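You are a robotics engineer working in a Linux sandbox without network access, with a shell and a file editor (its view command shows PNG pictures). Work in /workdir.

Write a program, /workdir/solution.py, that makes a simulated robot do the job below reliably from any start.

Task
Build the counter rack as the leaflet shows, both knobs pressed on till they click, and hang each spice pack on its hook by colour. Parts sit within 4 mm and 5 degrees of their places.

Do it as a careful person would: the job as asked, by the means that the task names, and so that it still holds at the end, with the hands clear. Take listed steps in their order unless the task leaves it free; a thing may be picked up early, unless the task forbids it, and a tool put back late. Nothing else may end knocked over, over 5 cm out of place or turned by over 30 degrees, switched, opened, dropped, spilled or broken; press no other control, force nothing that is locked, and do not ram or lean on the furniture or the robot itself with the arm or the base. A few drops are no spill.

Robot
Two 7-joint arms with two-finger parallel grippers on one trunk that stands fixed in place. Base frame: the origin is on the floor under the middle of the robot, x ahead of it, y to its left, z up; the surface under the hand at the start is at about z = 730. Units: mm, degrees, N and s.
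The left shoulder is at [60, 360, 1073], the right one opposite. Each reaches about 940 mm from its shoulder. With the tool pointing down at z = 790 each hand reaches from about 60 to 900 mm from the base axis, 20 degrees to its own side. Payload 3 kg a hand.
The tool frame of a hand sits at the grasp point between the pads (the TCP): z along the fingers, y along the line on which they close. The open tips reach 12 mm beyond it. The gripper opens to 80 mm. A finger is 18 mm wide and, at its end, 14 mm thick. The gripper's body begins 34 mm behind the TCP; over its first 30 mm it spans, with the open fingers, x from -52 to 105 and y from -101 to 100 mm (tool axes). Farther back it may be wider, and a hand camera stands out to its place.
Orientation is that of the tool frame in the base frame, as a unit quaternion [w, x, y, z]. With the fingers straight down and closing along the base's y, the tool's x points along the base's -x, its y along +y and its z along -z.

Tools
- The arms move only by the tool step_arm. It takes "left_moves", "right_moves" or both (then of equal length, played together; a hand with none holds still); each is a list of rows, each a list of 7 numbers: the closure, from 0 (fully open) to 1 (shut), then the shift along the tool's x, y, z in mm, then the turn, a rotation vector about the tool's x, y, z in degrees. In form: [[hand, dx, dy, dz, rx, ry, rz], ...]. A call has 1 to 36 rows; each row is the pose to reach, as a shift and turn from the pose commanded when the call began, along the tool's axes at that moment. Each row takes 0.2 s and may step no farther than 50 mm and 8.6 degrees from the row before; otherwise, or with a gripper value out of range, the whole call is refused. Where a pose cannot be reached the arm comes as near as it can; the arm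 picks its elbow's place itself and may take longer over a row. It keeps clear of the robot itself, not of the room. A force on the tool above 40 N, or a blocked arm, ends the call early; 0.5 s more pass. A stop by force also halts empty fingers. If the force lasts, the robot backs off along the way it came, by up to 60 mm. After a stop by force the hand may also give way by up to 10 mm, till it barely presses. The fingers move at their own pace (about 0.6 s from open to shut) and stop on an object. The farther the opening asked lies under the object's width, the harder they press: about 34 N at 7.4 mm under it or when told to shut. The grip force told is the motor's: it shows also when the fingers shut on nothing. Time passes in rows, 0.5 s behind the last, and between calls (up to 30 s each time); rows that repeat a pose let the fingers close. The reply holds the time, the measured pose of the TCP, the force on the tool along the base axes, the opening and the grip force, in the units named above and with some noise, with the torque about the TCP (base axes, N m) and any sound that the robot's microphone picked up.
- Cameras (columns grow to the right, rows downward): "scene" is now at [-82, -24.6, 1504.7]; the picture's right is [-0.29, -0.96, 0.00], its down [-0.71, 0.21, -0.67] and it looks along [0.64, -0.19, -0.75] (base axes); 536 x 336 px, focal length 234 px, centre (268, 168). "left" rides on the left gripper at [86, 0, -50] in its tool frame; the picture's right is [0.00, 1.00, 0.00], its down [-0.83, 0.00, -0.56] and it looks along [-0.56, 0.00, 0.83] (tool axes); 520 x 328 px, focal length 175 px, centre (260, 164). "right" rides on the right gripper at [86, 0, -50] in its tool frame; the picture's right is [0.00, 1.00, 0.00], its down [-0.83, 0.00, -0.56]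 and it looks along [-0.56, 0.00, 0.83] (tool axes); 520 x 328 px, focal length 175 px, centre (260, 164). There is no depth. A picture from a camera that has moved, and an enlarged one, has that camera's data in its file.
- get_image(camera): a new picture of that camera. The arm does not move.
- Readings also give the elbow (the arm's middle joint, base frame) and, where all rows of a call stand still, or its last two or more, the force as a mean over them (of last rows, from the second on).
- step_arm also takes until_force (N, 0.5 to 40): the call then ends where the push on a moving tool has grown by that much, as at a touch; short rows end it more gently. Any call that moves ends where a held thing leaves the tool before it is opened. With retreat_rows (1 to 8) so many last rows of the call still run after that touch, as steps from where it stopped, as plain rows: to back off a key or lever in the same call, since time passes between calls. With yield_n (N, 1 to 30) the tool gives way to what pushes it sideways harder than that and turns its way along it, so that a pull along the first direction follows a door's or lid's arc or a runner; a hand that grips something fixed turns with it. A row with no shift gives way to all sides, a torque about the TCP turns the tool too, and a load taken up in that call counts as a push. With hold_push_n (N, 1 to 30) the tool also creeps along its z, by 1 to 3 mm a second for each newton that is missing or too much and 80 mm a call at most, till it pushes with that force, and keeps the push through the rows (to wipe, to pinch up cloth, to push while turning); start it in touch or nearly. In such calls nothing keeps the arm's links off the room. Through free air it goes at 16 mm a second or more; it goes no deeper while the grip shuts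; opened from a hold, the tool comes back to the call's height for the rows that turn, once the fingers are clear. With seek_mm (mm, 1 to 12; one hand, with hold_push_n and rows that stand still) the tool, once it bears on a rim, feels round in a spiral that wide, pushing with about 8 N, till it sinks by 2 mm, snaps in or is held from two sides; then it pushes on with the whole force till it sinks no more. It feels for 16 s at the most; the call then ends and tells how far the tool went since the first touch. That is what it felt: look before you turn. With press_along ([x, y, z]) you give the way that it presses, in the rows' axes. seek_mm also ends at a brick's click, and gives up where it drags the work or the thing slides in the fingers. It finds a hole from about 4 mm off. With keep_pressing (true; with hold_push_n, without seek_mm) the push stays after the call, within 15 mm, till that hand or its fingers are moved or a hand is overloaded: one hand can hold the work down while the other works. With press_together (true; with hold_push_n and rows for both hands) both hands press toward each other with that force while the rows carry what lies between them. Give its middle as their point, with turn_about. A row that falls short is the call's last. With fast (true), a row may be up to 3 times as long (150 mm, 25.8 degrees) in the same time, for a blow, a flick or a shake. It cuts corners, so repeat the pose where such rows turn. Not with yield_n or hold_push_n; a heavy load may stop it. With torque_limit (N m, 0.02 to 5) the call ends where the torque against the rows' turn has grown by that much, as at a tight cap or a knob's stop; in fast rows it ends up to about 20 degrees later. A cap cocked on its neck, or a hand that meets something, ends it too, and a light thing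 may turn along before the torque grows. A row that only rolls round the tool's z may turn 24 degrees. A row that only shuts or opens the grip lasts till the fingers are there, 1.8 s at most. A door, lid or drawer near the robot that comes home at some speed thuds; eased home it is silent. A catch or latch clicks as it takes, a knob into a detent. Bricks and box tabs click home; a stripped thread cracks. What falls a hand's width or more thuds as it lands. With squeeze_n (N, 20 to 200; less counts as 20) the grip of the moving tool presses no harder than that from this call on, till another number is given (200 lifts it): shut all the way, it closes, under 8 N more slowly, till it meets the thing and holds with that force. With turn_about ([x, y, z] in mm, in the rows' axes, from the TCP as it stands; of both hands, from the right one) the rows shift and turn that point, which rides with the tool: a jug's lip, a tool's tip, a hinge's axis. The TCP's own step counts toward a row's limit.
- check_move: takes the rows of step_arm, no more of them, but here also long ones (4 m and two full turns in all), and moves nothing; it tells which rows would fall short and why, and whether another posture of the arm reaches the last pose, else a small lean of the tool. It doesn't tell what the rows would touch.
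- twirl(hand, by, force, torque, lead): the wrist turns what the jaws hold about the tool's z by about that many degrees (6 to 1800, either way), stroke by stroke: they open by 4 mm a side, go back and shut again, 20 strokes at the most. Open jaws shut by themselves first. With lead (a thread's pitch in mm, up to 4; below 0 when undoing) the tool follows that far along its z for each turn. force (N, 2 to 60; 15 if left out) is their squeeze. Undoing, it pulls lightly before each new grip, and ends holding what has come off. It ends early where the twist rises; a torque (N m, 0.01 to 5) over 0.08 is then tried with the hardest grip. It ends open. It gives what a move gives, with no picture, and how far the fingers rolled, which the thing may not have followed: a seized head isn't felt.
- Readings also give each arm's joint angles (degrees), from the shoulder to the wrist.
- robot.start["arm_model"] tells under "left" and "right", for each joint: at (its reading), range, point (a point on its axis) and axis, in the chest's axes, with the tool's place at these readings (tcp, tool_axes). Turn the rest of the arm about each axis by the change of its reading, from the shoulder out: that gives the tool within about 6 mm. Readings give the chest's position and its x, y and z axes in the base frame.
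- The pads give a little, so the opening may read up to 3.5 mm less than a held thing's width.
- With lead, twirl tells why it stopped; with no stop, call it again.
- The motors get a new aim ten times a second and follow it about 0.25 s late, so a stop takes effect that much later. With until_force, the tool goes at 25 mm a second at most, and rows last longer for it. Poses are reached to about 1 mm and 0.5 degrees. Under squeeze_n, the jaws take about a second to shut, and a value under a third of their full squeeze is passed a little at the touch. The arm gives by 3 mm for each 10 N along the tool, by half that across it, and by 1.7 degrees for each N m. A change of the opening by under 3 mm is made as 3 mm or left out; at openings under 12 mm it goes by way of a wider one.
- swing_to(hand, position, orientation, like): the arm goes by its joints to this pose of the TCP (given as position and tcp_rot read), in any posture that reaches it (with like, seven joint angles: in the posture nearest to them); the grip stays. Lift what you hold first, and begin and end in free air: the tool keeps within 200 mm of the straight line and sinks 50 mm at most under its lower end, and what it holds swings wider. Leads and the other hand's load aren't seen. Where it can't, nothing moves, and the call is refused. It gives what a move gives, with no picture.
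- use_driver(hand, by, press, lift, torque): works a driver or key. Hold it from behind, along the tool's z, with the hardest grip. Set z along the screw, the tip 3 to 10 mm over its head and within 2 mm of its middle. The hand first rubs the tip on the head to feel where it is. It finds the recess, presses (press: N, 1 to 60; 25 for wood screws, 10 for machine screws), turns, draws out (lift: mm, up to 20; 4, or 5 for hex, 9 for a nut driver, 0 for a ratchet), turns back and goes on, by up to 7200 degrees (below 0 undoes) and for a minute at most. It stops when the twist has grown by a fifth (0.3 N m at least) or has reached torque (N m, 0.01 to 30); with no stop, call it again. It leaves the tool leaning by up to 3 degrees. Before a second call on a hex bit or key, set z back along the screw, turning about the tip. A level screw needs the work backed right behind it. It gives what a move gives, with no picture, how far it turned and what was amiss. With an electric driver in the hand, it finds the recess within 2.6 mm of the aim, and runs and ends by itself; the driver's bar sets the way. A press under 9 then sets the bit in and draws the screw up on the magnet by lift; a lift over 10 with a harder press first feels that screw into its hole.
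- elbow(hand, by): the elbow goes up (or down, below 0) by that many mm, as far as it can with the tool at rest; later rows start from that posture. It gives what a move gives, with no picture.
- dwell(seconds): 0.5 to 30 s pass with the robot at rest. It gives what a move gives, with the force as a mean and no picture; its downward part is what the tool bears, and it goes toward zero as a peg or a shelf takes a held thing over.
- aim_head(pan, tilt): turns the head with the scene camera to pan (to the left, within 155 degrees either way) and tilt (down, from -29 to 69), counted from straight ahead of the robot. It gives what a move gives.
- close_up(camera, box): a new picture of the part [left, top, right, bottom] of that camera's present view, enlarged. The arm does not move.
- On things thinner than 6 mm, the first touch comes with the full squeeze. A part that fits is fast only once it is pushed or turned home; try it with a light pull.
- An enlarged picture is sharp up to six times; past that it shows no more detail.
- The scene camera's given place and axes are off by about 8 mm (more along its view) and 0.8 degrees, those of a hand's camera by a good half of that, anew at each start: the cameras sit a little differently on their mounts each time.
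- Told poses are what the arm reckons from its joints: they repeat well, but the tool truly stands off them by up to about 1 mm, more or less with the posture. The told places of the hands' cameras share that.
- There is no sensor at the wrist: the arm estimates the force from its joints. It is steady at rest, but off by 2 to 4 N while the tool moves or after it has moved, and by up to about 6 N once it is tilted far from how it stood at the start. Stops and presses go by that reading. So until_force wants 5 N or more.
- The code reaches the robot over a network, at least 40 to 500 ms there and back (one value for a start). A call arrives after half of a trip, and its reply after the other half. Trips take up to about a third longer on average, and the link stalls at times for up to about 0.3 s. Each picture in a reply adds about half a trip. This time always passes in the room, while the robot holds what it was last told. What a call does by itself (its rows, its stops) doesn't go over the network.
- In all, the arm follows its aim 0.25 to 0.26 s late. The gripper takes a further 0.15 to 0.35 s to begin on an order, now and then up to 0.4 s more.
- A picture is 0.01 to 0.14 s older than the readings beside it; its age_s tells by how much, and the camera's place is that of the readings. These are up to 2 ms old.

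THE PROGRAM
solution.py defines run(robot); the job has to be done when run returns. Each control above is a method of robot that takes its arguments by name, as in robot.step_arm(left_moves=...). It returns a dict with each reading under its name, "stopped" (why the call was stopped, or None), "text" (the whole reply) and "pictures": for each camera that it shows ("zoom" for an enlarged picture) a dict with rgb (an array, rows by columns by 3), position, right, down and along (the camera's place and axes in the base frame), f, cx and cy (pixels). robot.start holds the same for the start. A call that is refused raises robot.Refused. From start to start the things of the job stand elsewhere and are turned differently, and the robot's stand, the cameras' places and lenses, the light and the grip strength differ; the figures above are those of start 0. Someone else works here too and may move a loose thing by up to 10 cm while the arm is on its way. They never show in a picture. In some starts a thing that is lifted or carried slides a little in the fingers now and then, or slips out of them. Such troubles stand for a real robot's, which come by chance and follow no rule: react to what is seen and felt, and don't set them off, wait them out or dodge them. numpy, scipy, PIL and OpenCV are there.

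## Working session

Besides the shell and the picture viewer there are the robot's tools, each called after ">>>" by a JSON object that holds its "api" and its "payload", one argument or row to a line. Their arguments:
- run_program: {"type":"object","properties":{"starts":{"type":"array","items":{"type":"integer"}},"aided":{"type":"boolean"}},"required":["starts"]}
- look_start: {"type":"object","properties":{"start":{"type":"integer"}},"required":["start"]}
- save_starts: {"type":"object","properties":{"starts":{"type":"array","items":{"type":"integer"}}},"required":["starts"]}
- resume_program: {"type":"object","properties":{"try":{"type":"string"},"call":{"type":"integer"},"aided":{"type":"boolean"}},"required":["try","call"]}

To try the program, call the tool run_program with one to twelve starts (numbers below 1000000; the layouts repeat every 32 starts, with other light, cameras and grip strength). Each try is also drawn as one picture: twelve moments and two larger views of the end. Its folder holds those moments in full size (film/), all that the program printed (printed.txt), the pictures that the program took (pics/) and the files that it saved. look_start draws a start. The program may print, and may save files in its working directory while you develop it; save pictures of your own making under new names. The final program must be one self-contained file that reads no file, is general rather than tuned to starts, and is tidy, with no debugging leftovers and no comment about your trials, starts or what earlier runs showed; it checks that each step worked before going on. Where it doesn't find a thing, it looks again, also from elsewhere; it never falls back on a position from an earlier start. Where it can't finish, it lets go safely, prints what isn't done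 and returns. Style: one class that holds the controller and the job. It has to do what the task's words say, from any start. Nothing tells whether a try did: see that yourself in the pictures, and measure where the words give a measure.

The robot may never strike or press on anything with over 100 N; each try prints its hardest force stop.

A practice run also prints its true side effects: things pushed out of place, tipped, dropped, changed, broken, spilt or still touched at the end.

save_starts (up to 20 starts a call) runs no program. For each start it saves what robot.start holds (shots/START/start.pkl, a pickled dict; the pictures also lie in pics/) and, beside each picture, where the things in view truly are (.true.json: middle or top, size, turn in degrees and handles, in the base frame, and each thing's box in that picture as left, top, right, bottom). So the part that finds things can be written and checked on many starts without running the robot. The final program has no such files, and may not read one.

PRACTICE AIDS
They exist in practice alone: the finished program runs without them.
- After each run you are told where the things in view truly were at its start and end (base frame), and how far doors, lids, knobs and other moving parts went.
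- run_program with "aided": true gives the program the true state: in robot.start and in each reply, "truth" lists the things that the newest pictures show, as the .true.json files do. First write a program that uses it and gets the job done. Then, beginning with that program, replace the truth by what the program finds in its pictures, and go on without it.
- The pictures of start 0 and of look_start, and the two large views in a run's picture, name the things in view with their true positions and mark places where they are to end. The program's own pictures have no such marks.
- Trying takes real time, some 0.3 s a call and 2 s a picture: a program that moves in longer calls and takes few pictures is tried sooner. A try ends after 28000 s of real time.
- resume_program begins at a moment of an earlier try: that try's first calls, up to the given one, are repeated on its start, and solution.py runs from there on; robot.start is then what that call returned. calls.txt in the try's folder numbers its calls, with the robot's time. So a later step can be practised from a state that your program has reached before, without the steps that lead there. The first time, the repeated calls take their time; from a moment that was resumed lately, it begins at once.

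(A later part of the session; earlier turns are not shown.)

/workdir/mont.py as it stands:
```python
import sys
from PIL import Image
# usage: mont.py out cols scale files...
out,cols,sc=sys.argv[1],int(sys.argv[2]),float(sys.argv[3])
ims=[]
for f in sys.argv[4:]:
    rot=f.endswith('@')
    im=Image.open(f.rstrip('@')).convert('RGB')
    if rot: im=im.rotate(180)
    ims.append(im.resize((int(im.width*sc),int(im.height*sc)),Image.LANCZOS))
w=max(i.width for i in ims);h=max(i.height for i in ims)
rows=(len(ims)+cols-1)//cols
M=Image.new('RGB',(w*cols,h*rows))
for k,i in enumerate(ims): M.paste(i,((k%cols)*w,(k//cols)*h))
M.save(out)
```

```bash
cd /workdir && sed -n '/hook 4 does not sit right/,$p' runs/028_start66/log.txt | grep -v "locate\|swing\|4 free\|survey" | cut -c1-170 | grep -v "search" | tail -22; grep -n -B3 -A1 "40 N\|short\|stopped.*\[.*[3-9][0-9]\.[0-9]\] \[" runs/028_start72/log.txt | grep -v "search\|offset" | cut -c1-200 | head -12; grep -n "step_arm  stopped" runs/028_start72/log.txt | cut -c1-200 | grep -v "changed by as mu"; python mont.py /tmp/a.png 1 1 runs/028_start66/d075_locate.jpg runs/028_start72/d081_locate.jpg runs/028_start66/d077_measure.jpg
```

```text
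2289 c660 plan lay 83 1.0s right w 16 [ 19.3  75.  196.8] y178 l[ -0. -23.] 26 54 -> [-192.7  200.    31. ] y-0 l[ 0. 16.] 26 13
2309 c664   measure d126 0.22 [] 2 free [-0.5  0.3  0.  -0.1 -0.1 -0.1] base 
2309 c664   lose hook [ 27.1 75.1 180.6][-1.9 -7.8 0.1]
2309 c664 TROUBLE RuntimeError('the part is no longer where it was seen')
2315 c667 ===== hook 1
2353 c678 plan seat inf 1.1s
2354 c678 plan lay 78 0.8s right w 16 [ 16.7  11.  197. ] y178 l[ -2. -23.] 34 48 -> [-192.7  200.    31. ] y-0 l[ 0. 16.] 26 14
2374 c682   measure d129 0.13 [] 2 free [ 0.6  0.1  0.   0.6 -0.9  0.2] base 
2374 c682   lose hook [ 25.7 10.4 181.2][-1.6 -9. -0.9]
2374 c682 TROUBLE RuntimeError('the part is no longer where it was seen')
2380 c685 ===== hook 1
2411 c695 plan seat inf 0.7s
2412 c695 plan lay 95 1.8s right w 4 [-10.1  76.6 186.9] y177 l[ -1. -21.] 22 32 -> [-162.8  210.9   23.2] y45 l[-11.  11.] 14 14
2431 c698   measure d132 0.68 [] 1 free [ 0.1  0.  -0.   1.  -6.   1. ] base 
2439 c701     step_arm   : thud [-0.8, 0.9, 0.5] [-10.9  76.5 185.3] y178 l[  1. -27.]
2443 c702   grip 3.2 [-0.5, 0.9, 0.7] [  16.    7.   -9.  144.  -34.    3. -137.]
2478 c704     step_arm   : pop, pop, thud, thud, thud, thud [0.5, -0.5, 31.6] [-159.   214.4   61.5] y46 l[-13.  12.]
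2478 c704     travel [-162.8  210.9   48.2] y45 l[-11.  11.] [14.3  1.8] [ 20.  22.  14. 134. -14.  43.  -2.] [ 34.  22.  -0. 136.  -5.  38.  -7.] time_s: 1256.2|left_pos
2484 c705     step_arm  stopped in row 3 (right hand): the force on the tool changed by as muc  [-0.2, 0.7, 10.3] [-156.1  217.7   63. ] y46 l[-14.  12.]
2494 c706     step_arm   : thud, thud, thud, thud [-0.9, 0.0, -0.7] [-153.6  218.4   65.9] y47 l[-14.  13.]
2507 c707     step_arm   : thud, thud, thud [-0.8, -0.5, -1.4] [-152.8  222.1   86.4] y46 l[-13.  12.]
2507 c707 ===== hook 1
99: 608 c188     step_arm  stopped in row 1 (right hand): the force on the tool passed its limit   [-1.1, 1.0, 0.1] [-202.1 -233.2   18.4] y7 l[ 0. -0.]
```

View /tmp/a.png

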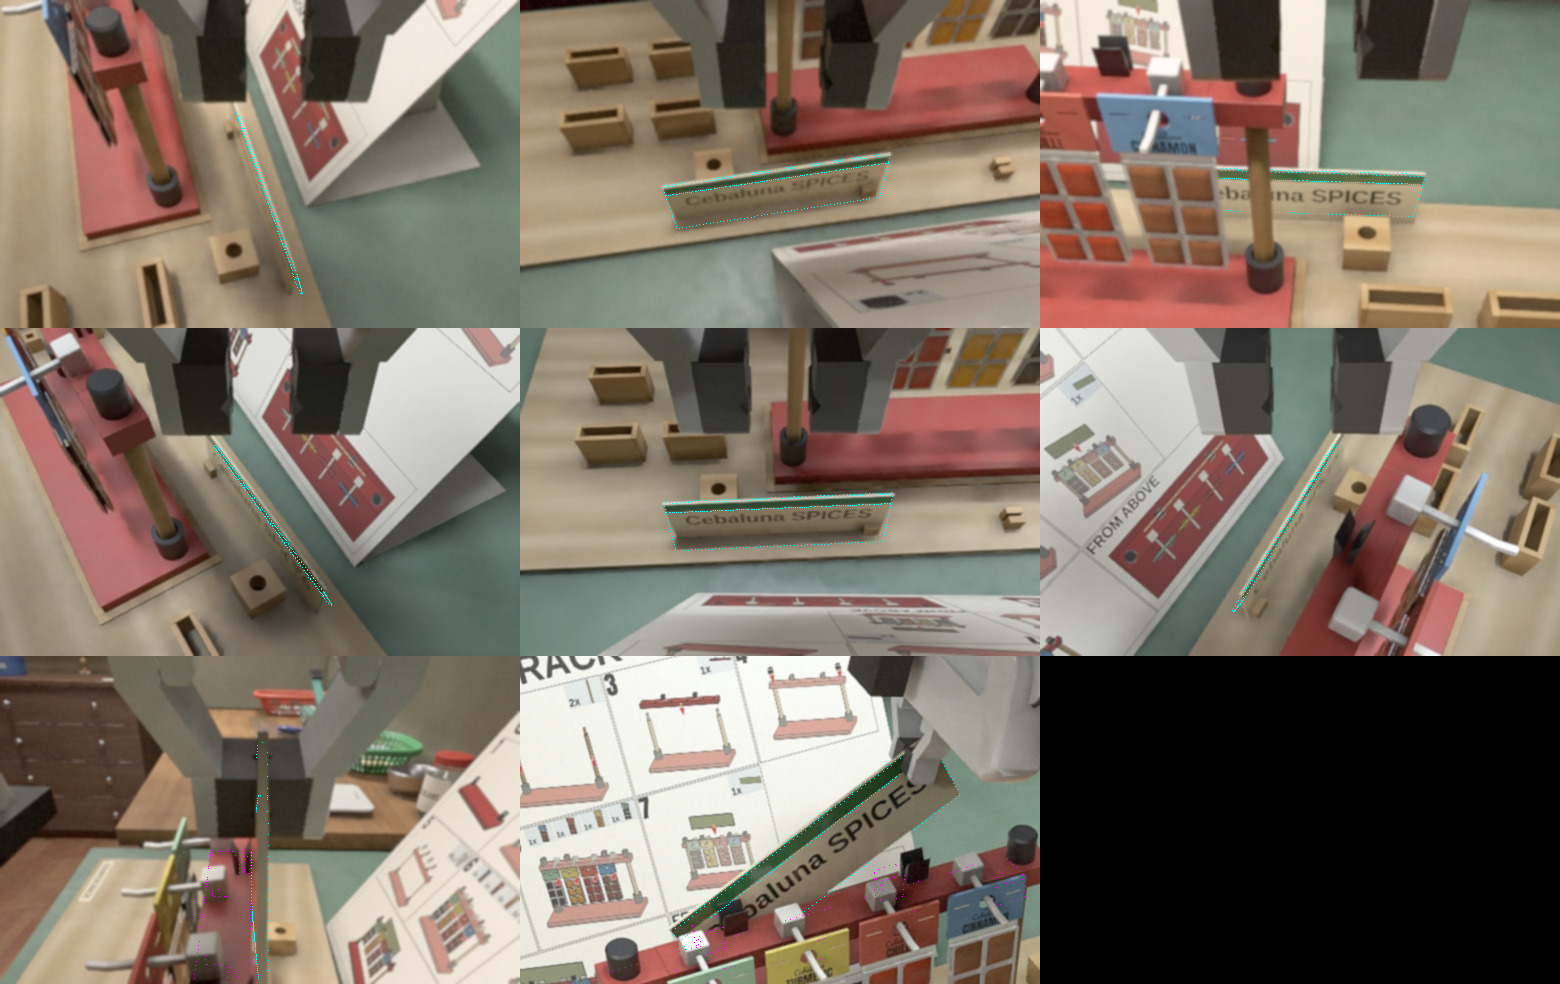

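```bash
cd /workdir; ls; wc -l src/*.py; cat src/g_job.py
```

```text
__pycache__
data
dev
mk.sh
mont.py
pics
runs
shots
solution.py
src
src_014
start0
sub.py
tr.py
  160 src/a_geometry.py
   84 src/b_shapes.py
  197 src/c_edges.py
  282 src/d_search.py
  122 src/e_kit.py
  255 src/f_plan.py
  705 src/g_job.py
 1805 total
# ---------------------------------------------------------------- the robot at work

class RackBuilder:
    """The controller and the job. A step that goes wrong raises RuntimeError and is begun again."""

    def __init__(self, robot):
        self.robot, self.reply = robot, robot.start
        self.dice = np.random.default_rng(1)
        self.arms = {hand: arm_from(robot.start, hand) for hand in ('right', 'left')}
        self.mounts = {hand: inverse(arm.tool) @ camera_in(robot.start['pictures'][hand])
                       for hand, arm in self.arms.items()}
        self.tints = {}
        self.hand = self.main = 'right'
        self.opening = 80
        self.held = self.grip = None
        self.clicked = self.sign_ready = self.upright = self.in_doubt = False
        self.foot = body(FOOT.shape, None)
        self.board = body(BOARD, shift(z=740))
        self.places = leaflet(self.foot)
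        self.parts = [Bag(kind=place.kind, shape=place.kind.shape, pose=None, last=None, tries=0)
                      for place in self.places]

    # ------------------------------------------------------------ what is where

    def tool(self):
        return tool_in(self.reply, self.hand)

    def joints(self):
        return np.array(self.reply[self.hand + '_joint angles'])

    def width(self):
        return self.reply[self.hand + '_grip_width']

    def floor(self):
        return self.board.pose[2, 3]

    def known(self, *without):
        """The bodies whose poses are known, but for the given ones and the one in the hand."""
        if self.foot.pose is None:
            return []
        return [thing for thing in (self.board, self.foot, *self.parts)
                if thing.pose is not None and not among(thing, (self.held, *without))]

    def space(self, *without):
        """What the hand and its load have to keep off."""
        points = np.vstack([apply(self.board.pose, OFF_LIMITS)]
                           + [apply(thing.pose, thing.shape.cloud) for thing in self.known(*without)])
        return Bag(points=points, tree=cKDTree(points), floor=self.floor())

    def zone(self, middle, radius):
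        return Bag(middle=np.array(middle, float), radius=radius, floor=self.floor(),
                   behind=inverse(self.board.pose @ shift(x=150))[0])

    def lose(self, part):
        part.last, part.pose = middle_of(part), None

    def open_places(self):
        return [place for place in self.places if place.part is None]

    def seat(self, place, base=None, offset=0):
        """The pose of a part in its place, or by an offset short of it, with the place's base at the given pose."""
        base = place.bases[0].part.pose if base is None else base
        return pose(apply(base, place.seat + offset), self.foot.pose) @ shift(z=-place.kind.bearing)

    # ------------------------------------------------------------ moving

    def order(self, control, **arguments):
        """Makes one call, takes its readings and notices when the held part is gone."""
        self.reply = getattr(self.robot, control)(**arguments)
        self.clicked |= any(sound in self.reply['text'].partition('heard')[2] for sound in ('snap', 'click'))
        if self.held is not None:
            self.held.pose = self.tool() @ inverse(self.grip.tool)
            if self.width() < 0.8 or 'left the tool' in self.reply['text']:
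                self.lose(self.held)
                self.held = None
                raise RuntimeError('the part slipped out of the fingers')

    def play(self, poses, **options):
        """Runs the tool through the poses; False where a force stopped it."""
        start = self.tool()
        for first in range(0, len(poses), 21):
            steps = [inverse(start) @ goal for goal in poses[first:first + 21]]
            rows = np.array([[1 - self.opening / 80, *step[:3, 3], *turn_of(step)] for step in steps])
            self.order('step_arm', **{self.hand + '_moves': rows.tolist()}, **options)
            if self.reply['stopped']:
                return False
            start = start @ steps[-1]
        return True

    def slide(self, goal, pace=40, **options):
        return self.play(line(self.tool(), goal, pace) or [goal], **options)

    def settle(self, goal, within):
        """Goes straight to the goal and takes out what friction in the joints leaves of the way."""
        for _ in range(4):
            distance, twist = gap(self.tool(), goal)
            if distance < within and twist < 0.35:
                break
            if not self.slide(goal, 15, until_force=15):
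                raise RuntimeError('the hand met something')
        if max(gap(self.tool(), goal)) > 3:
            raise RuntimeError('the arm fell short')

    def fingers(self, opening):
        self.opening = opening
        self.play([self.tool()])

    def travel(self, goal):
        """Goes up, across and down to the goal, no higher than the hand and its load need."""
        arm, start, space = self.arms[self.hand], self.tool(), self.space()
        joints = posture(arm, goal)
        if joints is None:
            raise RuntimeError('a pose is out of reach')
        pace, opening = (45, self.opening) if self.held is None else (32, self.grip.width)

        def clearance(tool):
            gaps = [room(tool, opening, space.points, space.floor)]
            if self.held is not None:
                load = apply(tool @ inverse(self.grip.tool), self.held.shape.cloud[::3])
                gaps += [load[:, 2].min() - space.floor, space.tree.query(load, distance_upper_bound=20)[0].min() - 7]
            return min(gaps)

        up, over = Bag(tool=start, joints=self.joints()), Bag(tool=goal, joints=joints)
        ways, unseen = [], any(part.pose is None for part in self.parts)
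        least = max(space.floor + (220 if unseen else 40), min(start[2, 3], goal[2, 3]))
        for height in np.arange(least, max(least + 1, space.floor + 420), 20):
            for end in (up, over):
                higher = shift(z=max(0, height - end.tool[2, 3])) @ end.tool
                reached = solve(arm, higher, end.joints)
                if reached is not None:
                    end.tool, end.joints = higher, reached
            top = max(up.tool[2, 3], over.tool[2, 3])
            across = [shift(z=min(0, top - tool[2, 3])) @ tool
                      for tool in sweep(arm, unwound(arm, up.joints), over.joints, pace)]
            ways.append((min(clearance(tool) for tool in [up.tool, *across]),
                         line(start, up.tool, pace / 2) + across + line(over.tool, goal, 25)))
            if ways[-1][0] > 11:
                break
        clear, way = max(ways, key=lambda way: way[0])
        if clear < min(0, room(start, opening, space.points, space.floor) - 3):
            raise RuntimeError('there is no free way for the hand')
        if not self.play(way):
            self.in_doubt = True
            raise RuntimeError('the hand met something')
        if np.abs(self.joints() - joints).max() > (30 if self.held is None else 75):
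            if min(clearance(tool) for tool in sweep(arm, self.joints(), joints, 20)) > 12:
                self.swing(goal, joints)
        if max(gap(self.tool(), goal)) > 15:
            raise RuntimeError('the arm fell short')

    def swing(self, goal, joints):
        """Goes to the goal by the joints, if the robot can, and so into the given posture."""
        x, y, z, w = Rotation.from_matrix(goal[:3, :3]).as_quat().tolist()
        with suppress(self.robot.Refused):
            self.order('swing_to', hand=self.hand, position=goal[:3, 3].tolist(), orientation=[w, x, y, z],
                       like=joints.tolist())

    def rise(self, height):
        self.slide(shift(z=max(0, self.floor() + height - self.tool()[2, 3])) @ self.tool(), 30)

    def drawn_in(self, outward):
        """A tool pose high up and close to the arm's base, so many degrees round to its own side."""
        x, y, _ = self.arms[self.hand].points[0]
        return shift(x, y, self.floor() + 330) @ spin(z=outward * np.sign(y)) @ shift(x=410) @ DOWN

    def park(self):
        """Takes the hand out to its own side, out of the other's way and of the head's view."""
        if self.foot.pose is None:
            self.rise(310)
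            self.swing(self.drawn_in(55), posture(self.arms[self.hand], self.drawn_in(55)))
        elif gap(self.tool(), self.drawn_in(55))[0] > 100:
            for outward in (55,) if self.hand == self.main else (-40, 55):
                self.travel(self.drawn_in(outward))

    def use(self, hand):
        if hand != self.hand:
            self.fingers(80)
            self.park()
            self.hand = hand
            if hand != self.main:
                self.travel(self.drawn_in(-40))
        if hand not in self.tints:
            self.adopt(hand, self.look(self.zone(middle_of(self.foot), 170), 4, head=False))

    # ------------------------------------------------------------ looking

    def cover(self, camera):
        """The bodies of the robot that may hide things from this camera."""
        boxes = [box(*corners.T) for corners in hand_boxes(self.width())]
        if camera != 'scene':
            return [screen(boxes[:8], self.tool())]
        links = [link for hand, arm in self.arms.items() for link in links_of(arm, self.reply[hand + '_joint angles'])]
        return [screen(boxes, self.tool()), screen(links, np.eye(4))]

    def head_sees(self, points, share):
        return hidden(points, self.mounts['scene'][:3, 3], hulls_of(self.cover('scene'))).mean() < 1 - share

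    def shoot(self, camera, points, most=6):
        """A view from this camera, enlarged as far as still shows the points."""
        if camera == 'scene':
            where = self.mounts[camera], self.cover(camera), (1.2, 0.03)
        else:
            where = self.tool() @ self.mounts[camera], self.cover(camera), (0.7, 0.06)
        whole = view_of(self.robot.start['pictures'][camera], *where)
        pixels = project(whole, points)[0].clip(0, whole.size)
        half = whole.size / 2 / np.clip((whole.size / (np.ptp(pixels, axis=0) + 1)).min(), 1, most)
        middle = np.clip((pixels.min(0) + pixels.max(0)) / 2, half, whole.size - half)
        reply = self.robot.close_up(camera=camera, box=np.r_[middle - half, middle + half].round(2).tolist())
        view = view_of(reply['pictures']['zoom'], *where)
        view.camera, view.paints = camera, paints_in(view, self.tints.get(camera, USUAL_TINT))
        return view

    def look(self, zone, count=3, head=True):
        """So many views of a zone, from sides as unlike as may be; one is the head's if the arm lets it see."""
        arm, hulls, space, views = self.arms[self.hand], hulls_of(self.known()), self.space(), []
        rim = np.vstack([ring(zone.radius, 0), ring(zone.radius * 0.7, min(zone.radius, 120))]) + zone.middle
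        rim = np.vstack([rim, zone.middle - UP * min(zone.radius, zone.middle[2] - zone.floor)])
        height = max(165, zone.floor + 350 - zone.middle[2])
        stations = [station(self.mounts[self.hand], zone.middle, yaw + self.dice.uniform(0, 30), pitch, height)
                    for yaw, pitch in product(range(0, 360, 30), (8, -6, -20))]
        stations = [Bag(tool=tool, joints=posture(arm, tool, 10), eye=(tool @ self.mounts[self.hand])[:3, 3])
                    for tool in stations if room(tool, 80, space.points, space.floor) > 15]
        stations = [stand for stand in stations if stand.joints is not None]

        def merit(stand):
            way = unit(stand.eye - zone.middle)
            apart = min([42] + [angle(way, unit(view.pose[:3, 3] - zone.middle)) for view in views])
            blocked = hidden(zone.middle + zone.radius * way + ring(12, 0), stand.eye, hulls).mean()
            journey = np.abs(stand.joints - self.joints()).max()
            return apart - 0.3 * angle(way, UP) - 60 * blocked - 0.05 * journey

        while stations and len(views) < count:
            if head and self.head_sees((rim + zone.middle) / 2, 0.8):
                views.append(self.shoot('scene', rim))
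                head = False
            else:
                stations.sort(key=merit)
                self.travel(stations.pop().tool)
                views.append(self.shoot(self.hand, rim))
        return views

    def find_foot(self):
        """Finds the foot roughly with the head, which looks round if need be."""
        picture = self.robot.start['pictures']['scene']
        for pan in (0, -35, 35, -15, 15, None):
            self.mounts['scene'] = camera_in(picture)
            view = self.shoot('scene', box((200, 900), (-700, 700), [self.floor()]), most=1)
            for spot in red_patches(view, self.floor()):
                close, level = self.shoot('scene', ring(230, 0) + spot), np.array([1, 1, 0.1, 0, 0, 1])
                probes = [colour_probe(FOOT.shape, close, [])]
                places = pose(spot) @ nudges(self.dice.uniform(-90, 90, (8000, 6)) * level)
                place = winnow(FOOT, places, lambda tried, reach: misfit(tried, probes, 2 * reach), self.dice, level)[0]
                found = body(FOOT.shape, place)
                if fit([close], [found], [freedom([found], (20, 20, 20, 0.5, 0.5, 5))]) > 0.6:
                    eye, way = close.pose[:3, 3], found.pose[:3, 3] - close.pose[:3, 3]
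                    place = pose(eye + way * (self.floor() - eye[2]) / way[2], spin(z=bearing(found.pose[:3, 0])))
                    self.foot.pose = self.board.pose = place
                    return
            if pan is not None:
                self.order('aim_head', pan=pan, tilt=48)
                picture = self.robot.get_image(camera='scene')['pictures']['scene']
        raise RuntimeError('the foot is not to be seen')

    def measure_foot(self):
        """Measures the foot from all round and by a touch, and with it where the hand's camera really sits."""
        arm, space, views = self.arms[self.hand], self.space(), []
        side = -np.sign(arm.points[0, 1])
        for yaw, pitch, y in ((0, 0, -230), (-85, 15, -120), (-65, -14, 120), (0, 32, 120), (0, 0, 230),
                              (90, 28, 120), (150, 25, 0), (80, -14, -150)):
            spot = apply(self.foot.pose, (0, side * y, 20))
            tool = station(self.mounts[self.hand], spot, bearing(spot - arm.points[0]) + side * yaw, pitch, 310)
            if posture(arm, tool, 7) is not None and room(tool, 80, space.points, space.floor) > 20:
                self.travel(tool)
                views.append(self.shoot(self.hand, apply(self.foot.pose, block(190, 400, 0, 50))))
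        align([self.foot], self.foot.pose, (12, 12, 4, 0.01, 0.01, 1.5), views, [], self.dice, coarse=4)
< truncated lines 299-420 >
...ted, doubt):
        """The best fit of the held part: as it was gripped, as it was last seen, or slid down from there."""
        part, tool = self.held, self.tool()
        caught_anew = abs(self.width() - self.grip.width) > 3
        slides = np.outer((18, 24, 30, 36) if caught_anew else (0, 7, 14), tool[:3, 1] * tool[2, 1] - UP)
        starts = [tool @ inverse(self.grip.first)] + [pose(slide) @ part.pose for slide in slides]

        def merit(found):
            inside = inverse(tool) @ found.pose
            moved = 2 * max(gap(inverse(inside), self.grip.first)) + max(gap(inverse(inside), self.grip.tool))
            return found.share - moved / 900 + pinched(part.shape, inside, self.width())

        best = max((fitted(start, tool @ shift(z=4), doubt) for start in starts), key=merit)
        if caught_anew:
            self.grip.first, self.grip.width = inverse(best.pose) @ tool, self.width()
        return best

    def offset(self, place, views=None):
        """How far the place's part is from where it belongs, in shares of what is allowed; infinite if it is gone."""
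        part, middle = place.part, pose(place.kind.shape.middle)
        before = part.pose
        share, base = self.measure(part, place, views)
        if share < 0.45:
            part.pose = before
            return np.inf
        part.pose = self.seat(place) @ inverse(self.seat(place, base)) @ part.pose
        error = inverse(nearest(part.kind, self.seat(place), part.pose) @ middle) @ part.pose @ middle
        sagging = (0.7, 1, 0.4) if part.kind.bearing else 1
        return max(length(error[:3, 3] * sagging) / 4, length(turn_of(error)) / 5)

    # ------------------------------------------------------------ handling a part

    def plan(self, part, seat=None, holds=None):
        """The cheapest way to take a part into a seat or, with no seat, to lay it down for a better grip.

        After several tries some choices are left out at random, so that a plan that fails isn't repeated.
        """
        def some(choices):
            return [choice for choice in choices if part.tries < 4 or self.dice.random() < 0.6]

        space = self.space(part)
        if seat is None:
            endings = restings(part.kind, space, self.board.pose, self.arms, self.main, some(YAWS))
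        else:
            endings = seatings(part, seat, self.mounts)
        space = Bag(points=space.points, floor=min(space.floor, lowest(part.shape, part.pose) + 1))
        return handling(part, holds or some(part.kind.grips), self.arms, self.main, space, endings)

    def take(self, plan):
        """Checks from just above that the part is still there, and grips it."""
        if plan.cost == np.inf:
            raise RuntimeError('the hand cannot get at the part')
        part, tool = plan.part, plan.take.tool
        on_part, back = inverse(part.pose) @ tool, shift(z=-standoff(part.kind, plan.grip.tool))
        self.use(plan.hand)
        self.opening = plan.take.opening
        self.travel(tool @ back)
        if self.measure(part)[0] < LIKELY:
            self.lose(part)
            raise RuntimeError('the part is no longer where it was seen')
        tool = part.pose @ on_part
        self.settle(tool @ back, 1.2)
        self.slide(tool, 5, until_force=8)
        if gap(self.tool(), tool)[0] > 4:
            raise RuntimeError('the fingers met something on the way to the part')
        self.fingers(0)
        if not max(0.8, plan.grip.width - 4) < self.width() < plan.grip.width + 1.5:
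            self.fingers(plan.take.opening)
            raise RuntimeError('the fingers did not close on the part as planned')
        self.held, self.grip = part, Bag(tool=plan.grip.tool, first=plan.grip.tool, width=self.width())

    def release(self, opening):
        part, self.held = self.held, None
        self.fingers(opening)
        self.slide(self.tool() @ shift(z=-standoff(part.kind, self.grip.tool)), 12)

    def lay_down(self, give):
        self.travel(shift(z=25) @ give.tool)
        self.slide(give.tool, 3, until_force=6)
        self.release(give.opening)

    def aim(self, place):
        """Measures how the held part sits in the fingers and where its place is; gives the tool's way in, if any."""
        part = self.held
        share, base = self.measure(part, place)
        if share < 0.45:
            return []
        self.grip.tool = inverse(part.pose) @ self.tool()
        return [nearest(part.kind, self.seat(place, base, offset), part.pose) @ self.grip.tool
                for offset in part.kind.way_in]

    def line_up(self, place, aside):
        """Brings the held part to the start of its way in, shifted aside, and gives that way."""
        way = []
        for _ in range(4):
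            way = [aside @ step for step in self.aim(place)]
            close = way and max(gap(self.tool(), way[0])) < 3 + length(aside[:3, 3])
            self.settle(way[0] if way else shift(-8, 0, 8) @ self.tool(), place.kind.play)
            if close:
                break
        if not way:
            raise RuntimeError('the part is not seen clearly in the fingers')
        return way

    def insert(self, place):
        """Brings the held part into its place. Where it catches, it is aimed anew and tried a little aside."""
        kind, heading = place.kind, spin(z=lean_and_yaw(self.tool())[1])
        for count, (x, y) in enumerate([(0, 0), (0, 0), (1, 0), (-1, 0), (0, 0.8), (0, -0.8), (2, 0), (-2, 0)]):
            way = self.line_up(place, pose(apply(heading, (x, y, 0)) * (0.7 + kind.play)))
            if self.press(kind, way[-1], kind.push * min(1 + count / 10, 1.25)) if kind.push else self.thread(way):
                return
            self.slide(way[0], 5)
        raise RuntimeError('the part does not go into its place')

    def press(self, kind, home, force):
        """Lowers the held part till it bears; True if it is then home, and has clicked where it has to."""
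        self.clicked = False
        self.slide(shift(z=-3 - 0.35 * force) @ home, 2 if kind.way_in[0, 2] > 30 else 1.2, until_force=force)
        return self.clicked if kind is KNOB else self.tool()[2, 3] - home[2, 3] < 4

    def thread(self, way):
        """Leads the held pack over the tip of its hook and along it."""
        return self.play([step for a, b in zip(way, way[1:]) for step in line(a, b, 3)], until_force=6)

    def recover(self):
        """After a mishap: lays down what is still in the hand, or takes the empty hand up and unwinds the arm."""
        if self.held is None:
            if self.tool()[2, 3] < self.floor() + 260:
                self.slide(self.tool() @ shift(z=-30), 10)
            self.rise(300)
            self.swing(self.tool(), unwound(self.arms[self.hand], self.joints()))
            return
        kind, space = self.held.kind, self.space()
        gives = restings(kind, space, self.board.pose, self.arms, self.main)(self.hand, self.grip)
        give = best_end(self.arms[self.hand], kind, self.grip, gives, space)
        if give.cost < np.inf:
            self.lay_down(give)
        else:
            self.slide(shift(z=space.floor - lowest(kind.shape, self.held.pose)) @ self.tool(), 4, until_force=6)
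            self.release(min(self.grip.width + 10, 80))

    # ------------------------------------------------------------ the job

    def prepare(self):
        """Finds the rack and calibrates the cameras on it."""
        for self.hand in self.arms:
            self.park()
        self.find_foot()
        self.main = min(self.arms, key=lambda hand: length(self.arms[hand].points[0] - middle_of(self.foot)))
        self.hand = self.main
        self.measure_foot()
        self.park()
        stretches = [apply(self.foot.pose, block(200, 380, 0, 50, y=y)) for y in (0, 220, -220)]
        self.adopt('scene', [self.shoot('scene', stretch) for stretch in stretches])

    def choose(self, kind, goal):
        """Picks a loose part of the kind, best an upright one near its goal, and takes a close look at it."""
        self.use(self.main)
        parts = self.seek(kind)
        if not parts:
            raise RuntimeError('the part is not to be found')
        part = min(parts, key=lambda part: gap(part.pose, goal)[0] + 2 * angle(part.pose[:3, 2], UP) + 100 * part.tries)
        part.tries += 1
        if not self.locate(part, part.pose):
            self.lose(part)
            raise RuntimeError('the part is not where it was seen')
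        return part

    def draw_out_sign(self):
        """Slides the sign along its holder: right behind the finished rack the hand would have no room for it."""
        part = self.choose(SIGN, self.foot.pose)
        x, y, z = apply(inverse(self.board.pose), middle_of(part))
        if abs(x - SIGN_HOLDER) < 8 and y > SIGN_DRAWN_OUT + 15 and z > 20:
            part.pose = self.board.pose @ shift(SIGN_HOLDER, y)
            move = pose(self.board.pose[:3, 1] * (SIGN_DRAWN_OUT - y))
            plan = self.plan(part, move @ part.pose)
            self.take(plan)
            start, lift = self.tool(), shift(z=2.5)
            way = [lift @ start, *line(lift @ start, lift @ move @ start, 5), move @ start]
            arrived = self.play(way, until_force=9)
            self.release(plan.take.opening)
            if not arrived:
                raise RuntimeError('the sign caught on something')
        self.sign_ready = True

    def cramped_knobs(self):
        """The knobs so near the arm's base that the hand, to take them, has to lean to where the rack will stand."""
        return [part for part in self.at_hand(KNOB)
                if part.tries < 3 and length((middle_of(part) - self.arms[self.main].points[0])[:2]) < 290]

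    def draw_out_knob(self):
        plan = self.plan(self.choose(KNOB, self.cramped_knobs()[0].pose))
        self.take(plan)
        self.lay_down(plan.give)

    def fill_place(self):
        """One go at the next place: fetches a part for it and puts it in, or lays it down for a better grip."""
        place = self.open_places()[0]
        kind, seat = place.kind, self.seat(place)
        part, eyelet = self.choose(kind, seat), kind.bearing * UP
        hangs = kind.bearing and (np.abs(apply(inverse(seat) @ part.pose, eyelet) - eyelet) < (30, 8, 8)).all()
        plan = self.plan(part, seat)
        if plan.cost > DETOUR and not hangs:
            detour = self.plan(part)
            if min(plan.cost, detour.cost) == np.inf:
                detour = self.plan(part, holds=makeshift_grips(part, self.dice))
            if detour.cost + DETOUR / 2 < plan.cost:
                self.take(detour)
                self.lay_down(detour.give)
                return
        self.take(plan)
        self.in_doubt, self.upright = True, False
        if hangs:
            self.thread([self.tool(), *self.aim(place)[-2:]])
        else:
            hover = self.seat(place, offset=kind.way_in[0] + 20 * unit(kind.way_in[0]))
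            self.travel(hover @ inverse(seat) @ plan.give.tool)
            self.insert(place)
        self.release(plan.give.opening)
        place.part = part
        if self.offset(place) > 0.75:
            self.inspect(place, min(0.85 + 0.1 * (part.tries - 1), 1.2))
        self.in_doubt = not self.open_places()

    def straighten(self):
        """Eases both posts upright by their knobs: the weight of the packs has drawn them forward in their sockets."""
        self.use(self.main)
        self.opening = 0
        for side in SIDES:
            pushing = self.foot.pose @ shift(23, 140 * side, 192) @ spin(y=-10) @ DOWN @ shift(9, 0, -12)
            clear = pose(-16 * self.foot.pose[:3, 0]) @ pushing
            self.travel(clear)
            self.slide(pushing, 1.5, until_force=8)
            self.slide(clear, 1.5)
        self.upright = True

    def inspect(self, place, allowed):
        """Looks at a placed part from several sides, and frees the place if the part is not right in it."""
        part = place.part
        offset = self.offset(place, self.look(self.zone(middle_of(part), part.shape.radius + 30), 4))
        if offset > allowed:
            place.part = None
            if offset == np.inf:
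                self.lose(part)
            raise RuntimeError(f'the {place.name} does not sit right')

    def review(self):
        """Looks the whole rack over: follows it if it has been pushed, and inspects the parts that look amiss."""
        self.use(self.main)
        self.park()
        views = self.look(self.zone(apply(self.foot.pose, 110 * UP), 180), 4)
        filled = [place for place in self.places if place.part is not None]
        ghost, level = body(FOOT.shape, self.foot.pose), (4, 4, 0.01, 0.01, 0.01, 1.5)
        align([ghost], ghost.pose, level, views, self.known(self.foot), self.dice, coarse=2)
        seen = fit(views, [ghost], [freedom([ghost], level)], self.known(self.foot))
        if seen > CLEAR and (np.array(gap(ghost.pose, self.foot.pose)) > (1.5, 0.5)).any():
            move = ghost.pose @ inverse(self.foot.pose)
            for thing in [self.foot] + [place.part for place in filled]:
                thing.pose = move @ thing.pose
        carriers = [base for place in filled for base in place.bases]
        for place in filled:
            before = place.part.pose
            amiss = not among(place, carriers) and self.offset(place, views) > 1.2
            place.part.pose = before
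            if amiss:
                self.inspect(place, 1.2)
        self.in_doubt = False

    def next_step(self):
        if 'scene' not in self.tints:
            return self.prepare
        if not self.sign_ready:
            return self.draw_out_sign
        if self.places[0].part is None and self.cramped_knobs():
            return self.draw_out_knob
        if not (self.upright or self.open_places()):
            return self.straighten
        if self.in_doubt:
            return self.review
        return self.fill_place if self.open_places() else None

    def build(self):
        """Takes step after step till the job is done or one step has failed too often."""
        tries, mishap = Counter(), None
        for step in iter(self.next_step, None):
            stage = step, len(self.open_places())
            tries[stage] += 1
            if tries[stage] > 16:
                break
            try:
                if mishap:
                    self.recover()
                step()
                mishap = None
            except (RuntimeError, self.robot.Refused) as error:
                mishap = error
        with suppress(RuntimeError, self.robot.Refused):
            if mishap:
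                self.recover()
            self.park()
        if self.next_step():
            undone = ', '.join(place.name for place in self.open_places()) or 'the last check'
            print(f'Not done: {undone} ({mishap or "no good grip was found"}).')
        else:
            print('The rack is built and the packs hang on it.')


def run(robot):
    RackBuilder(robot).build()
```

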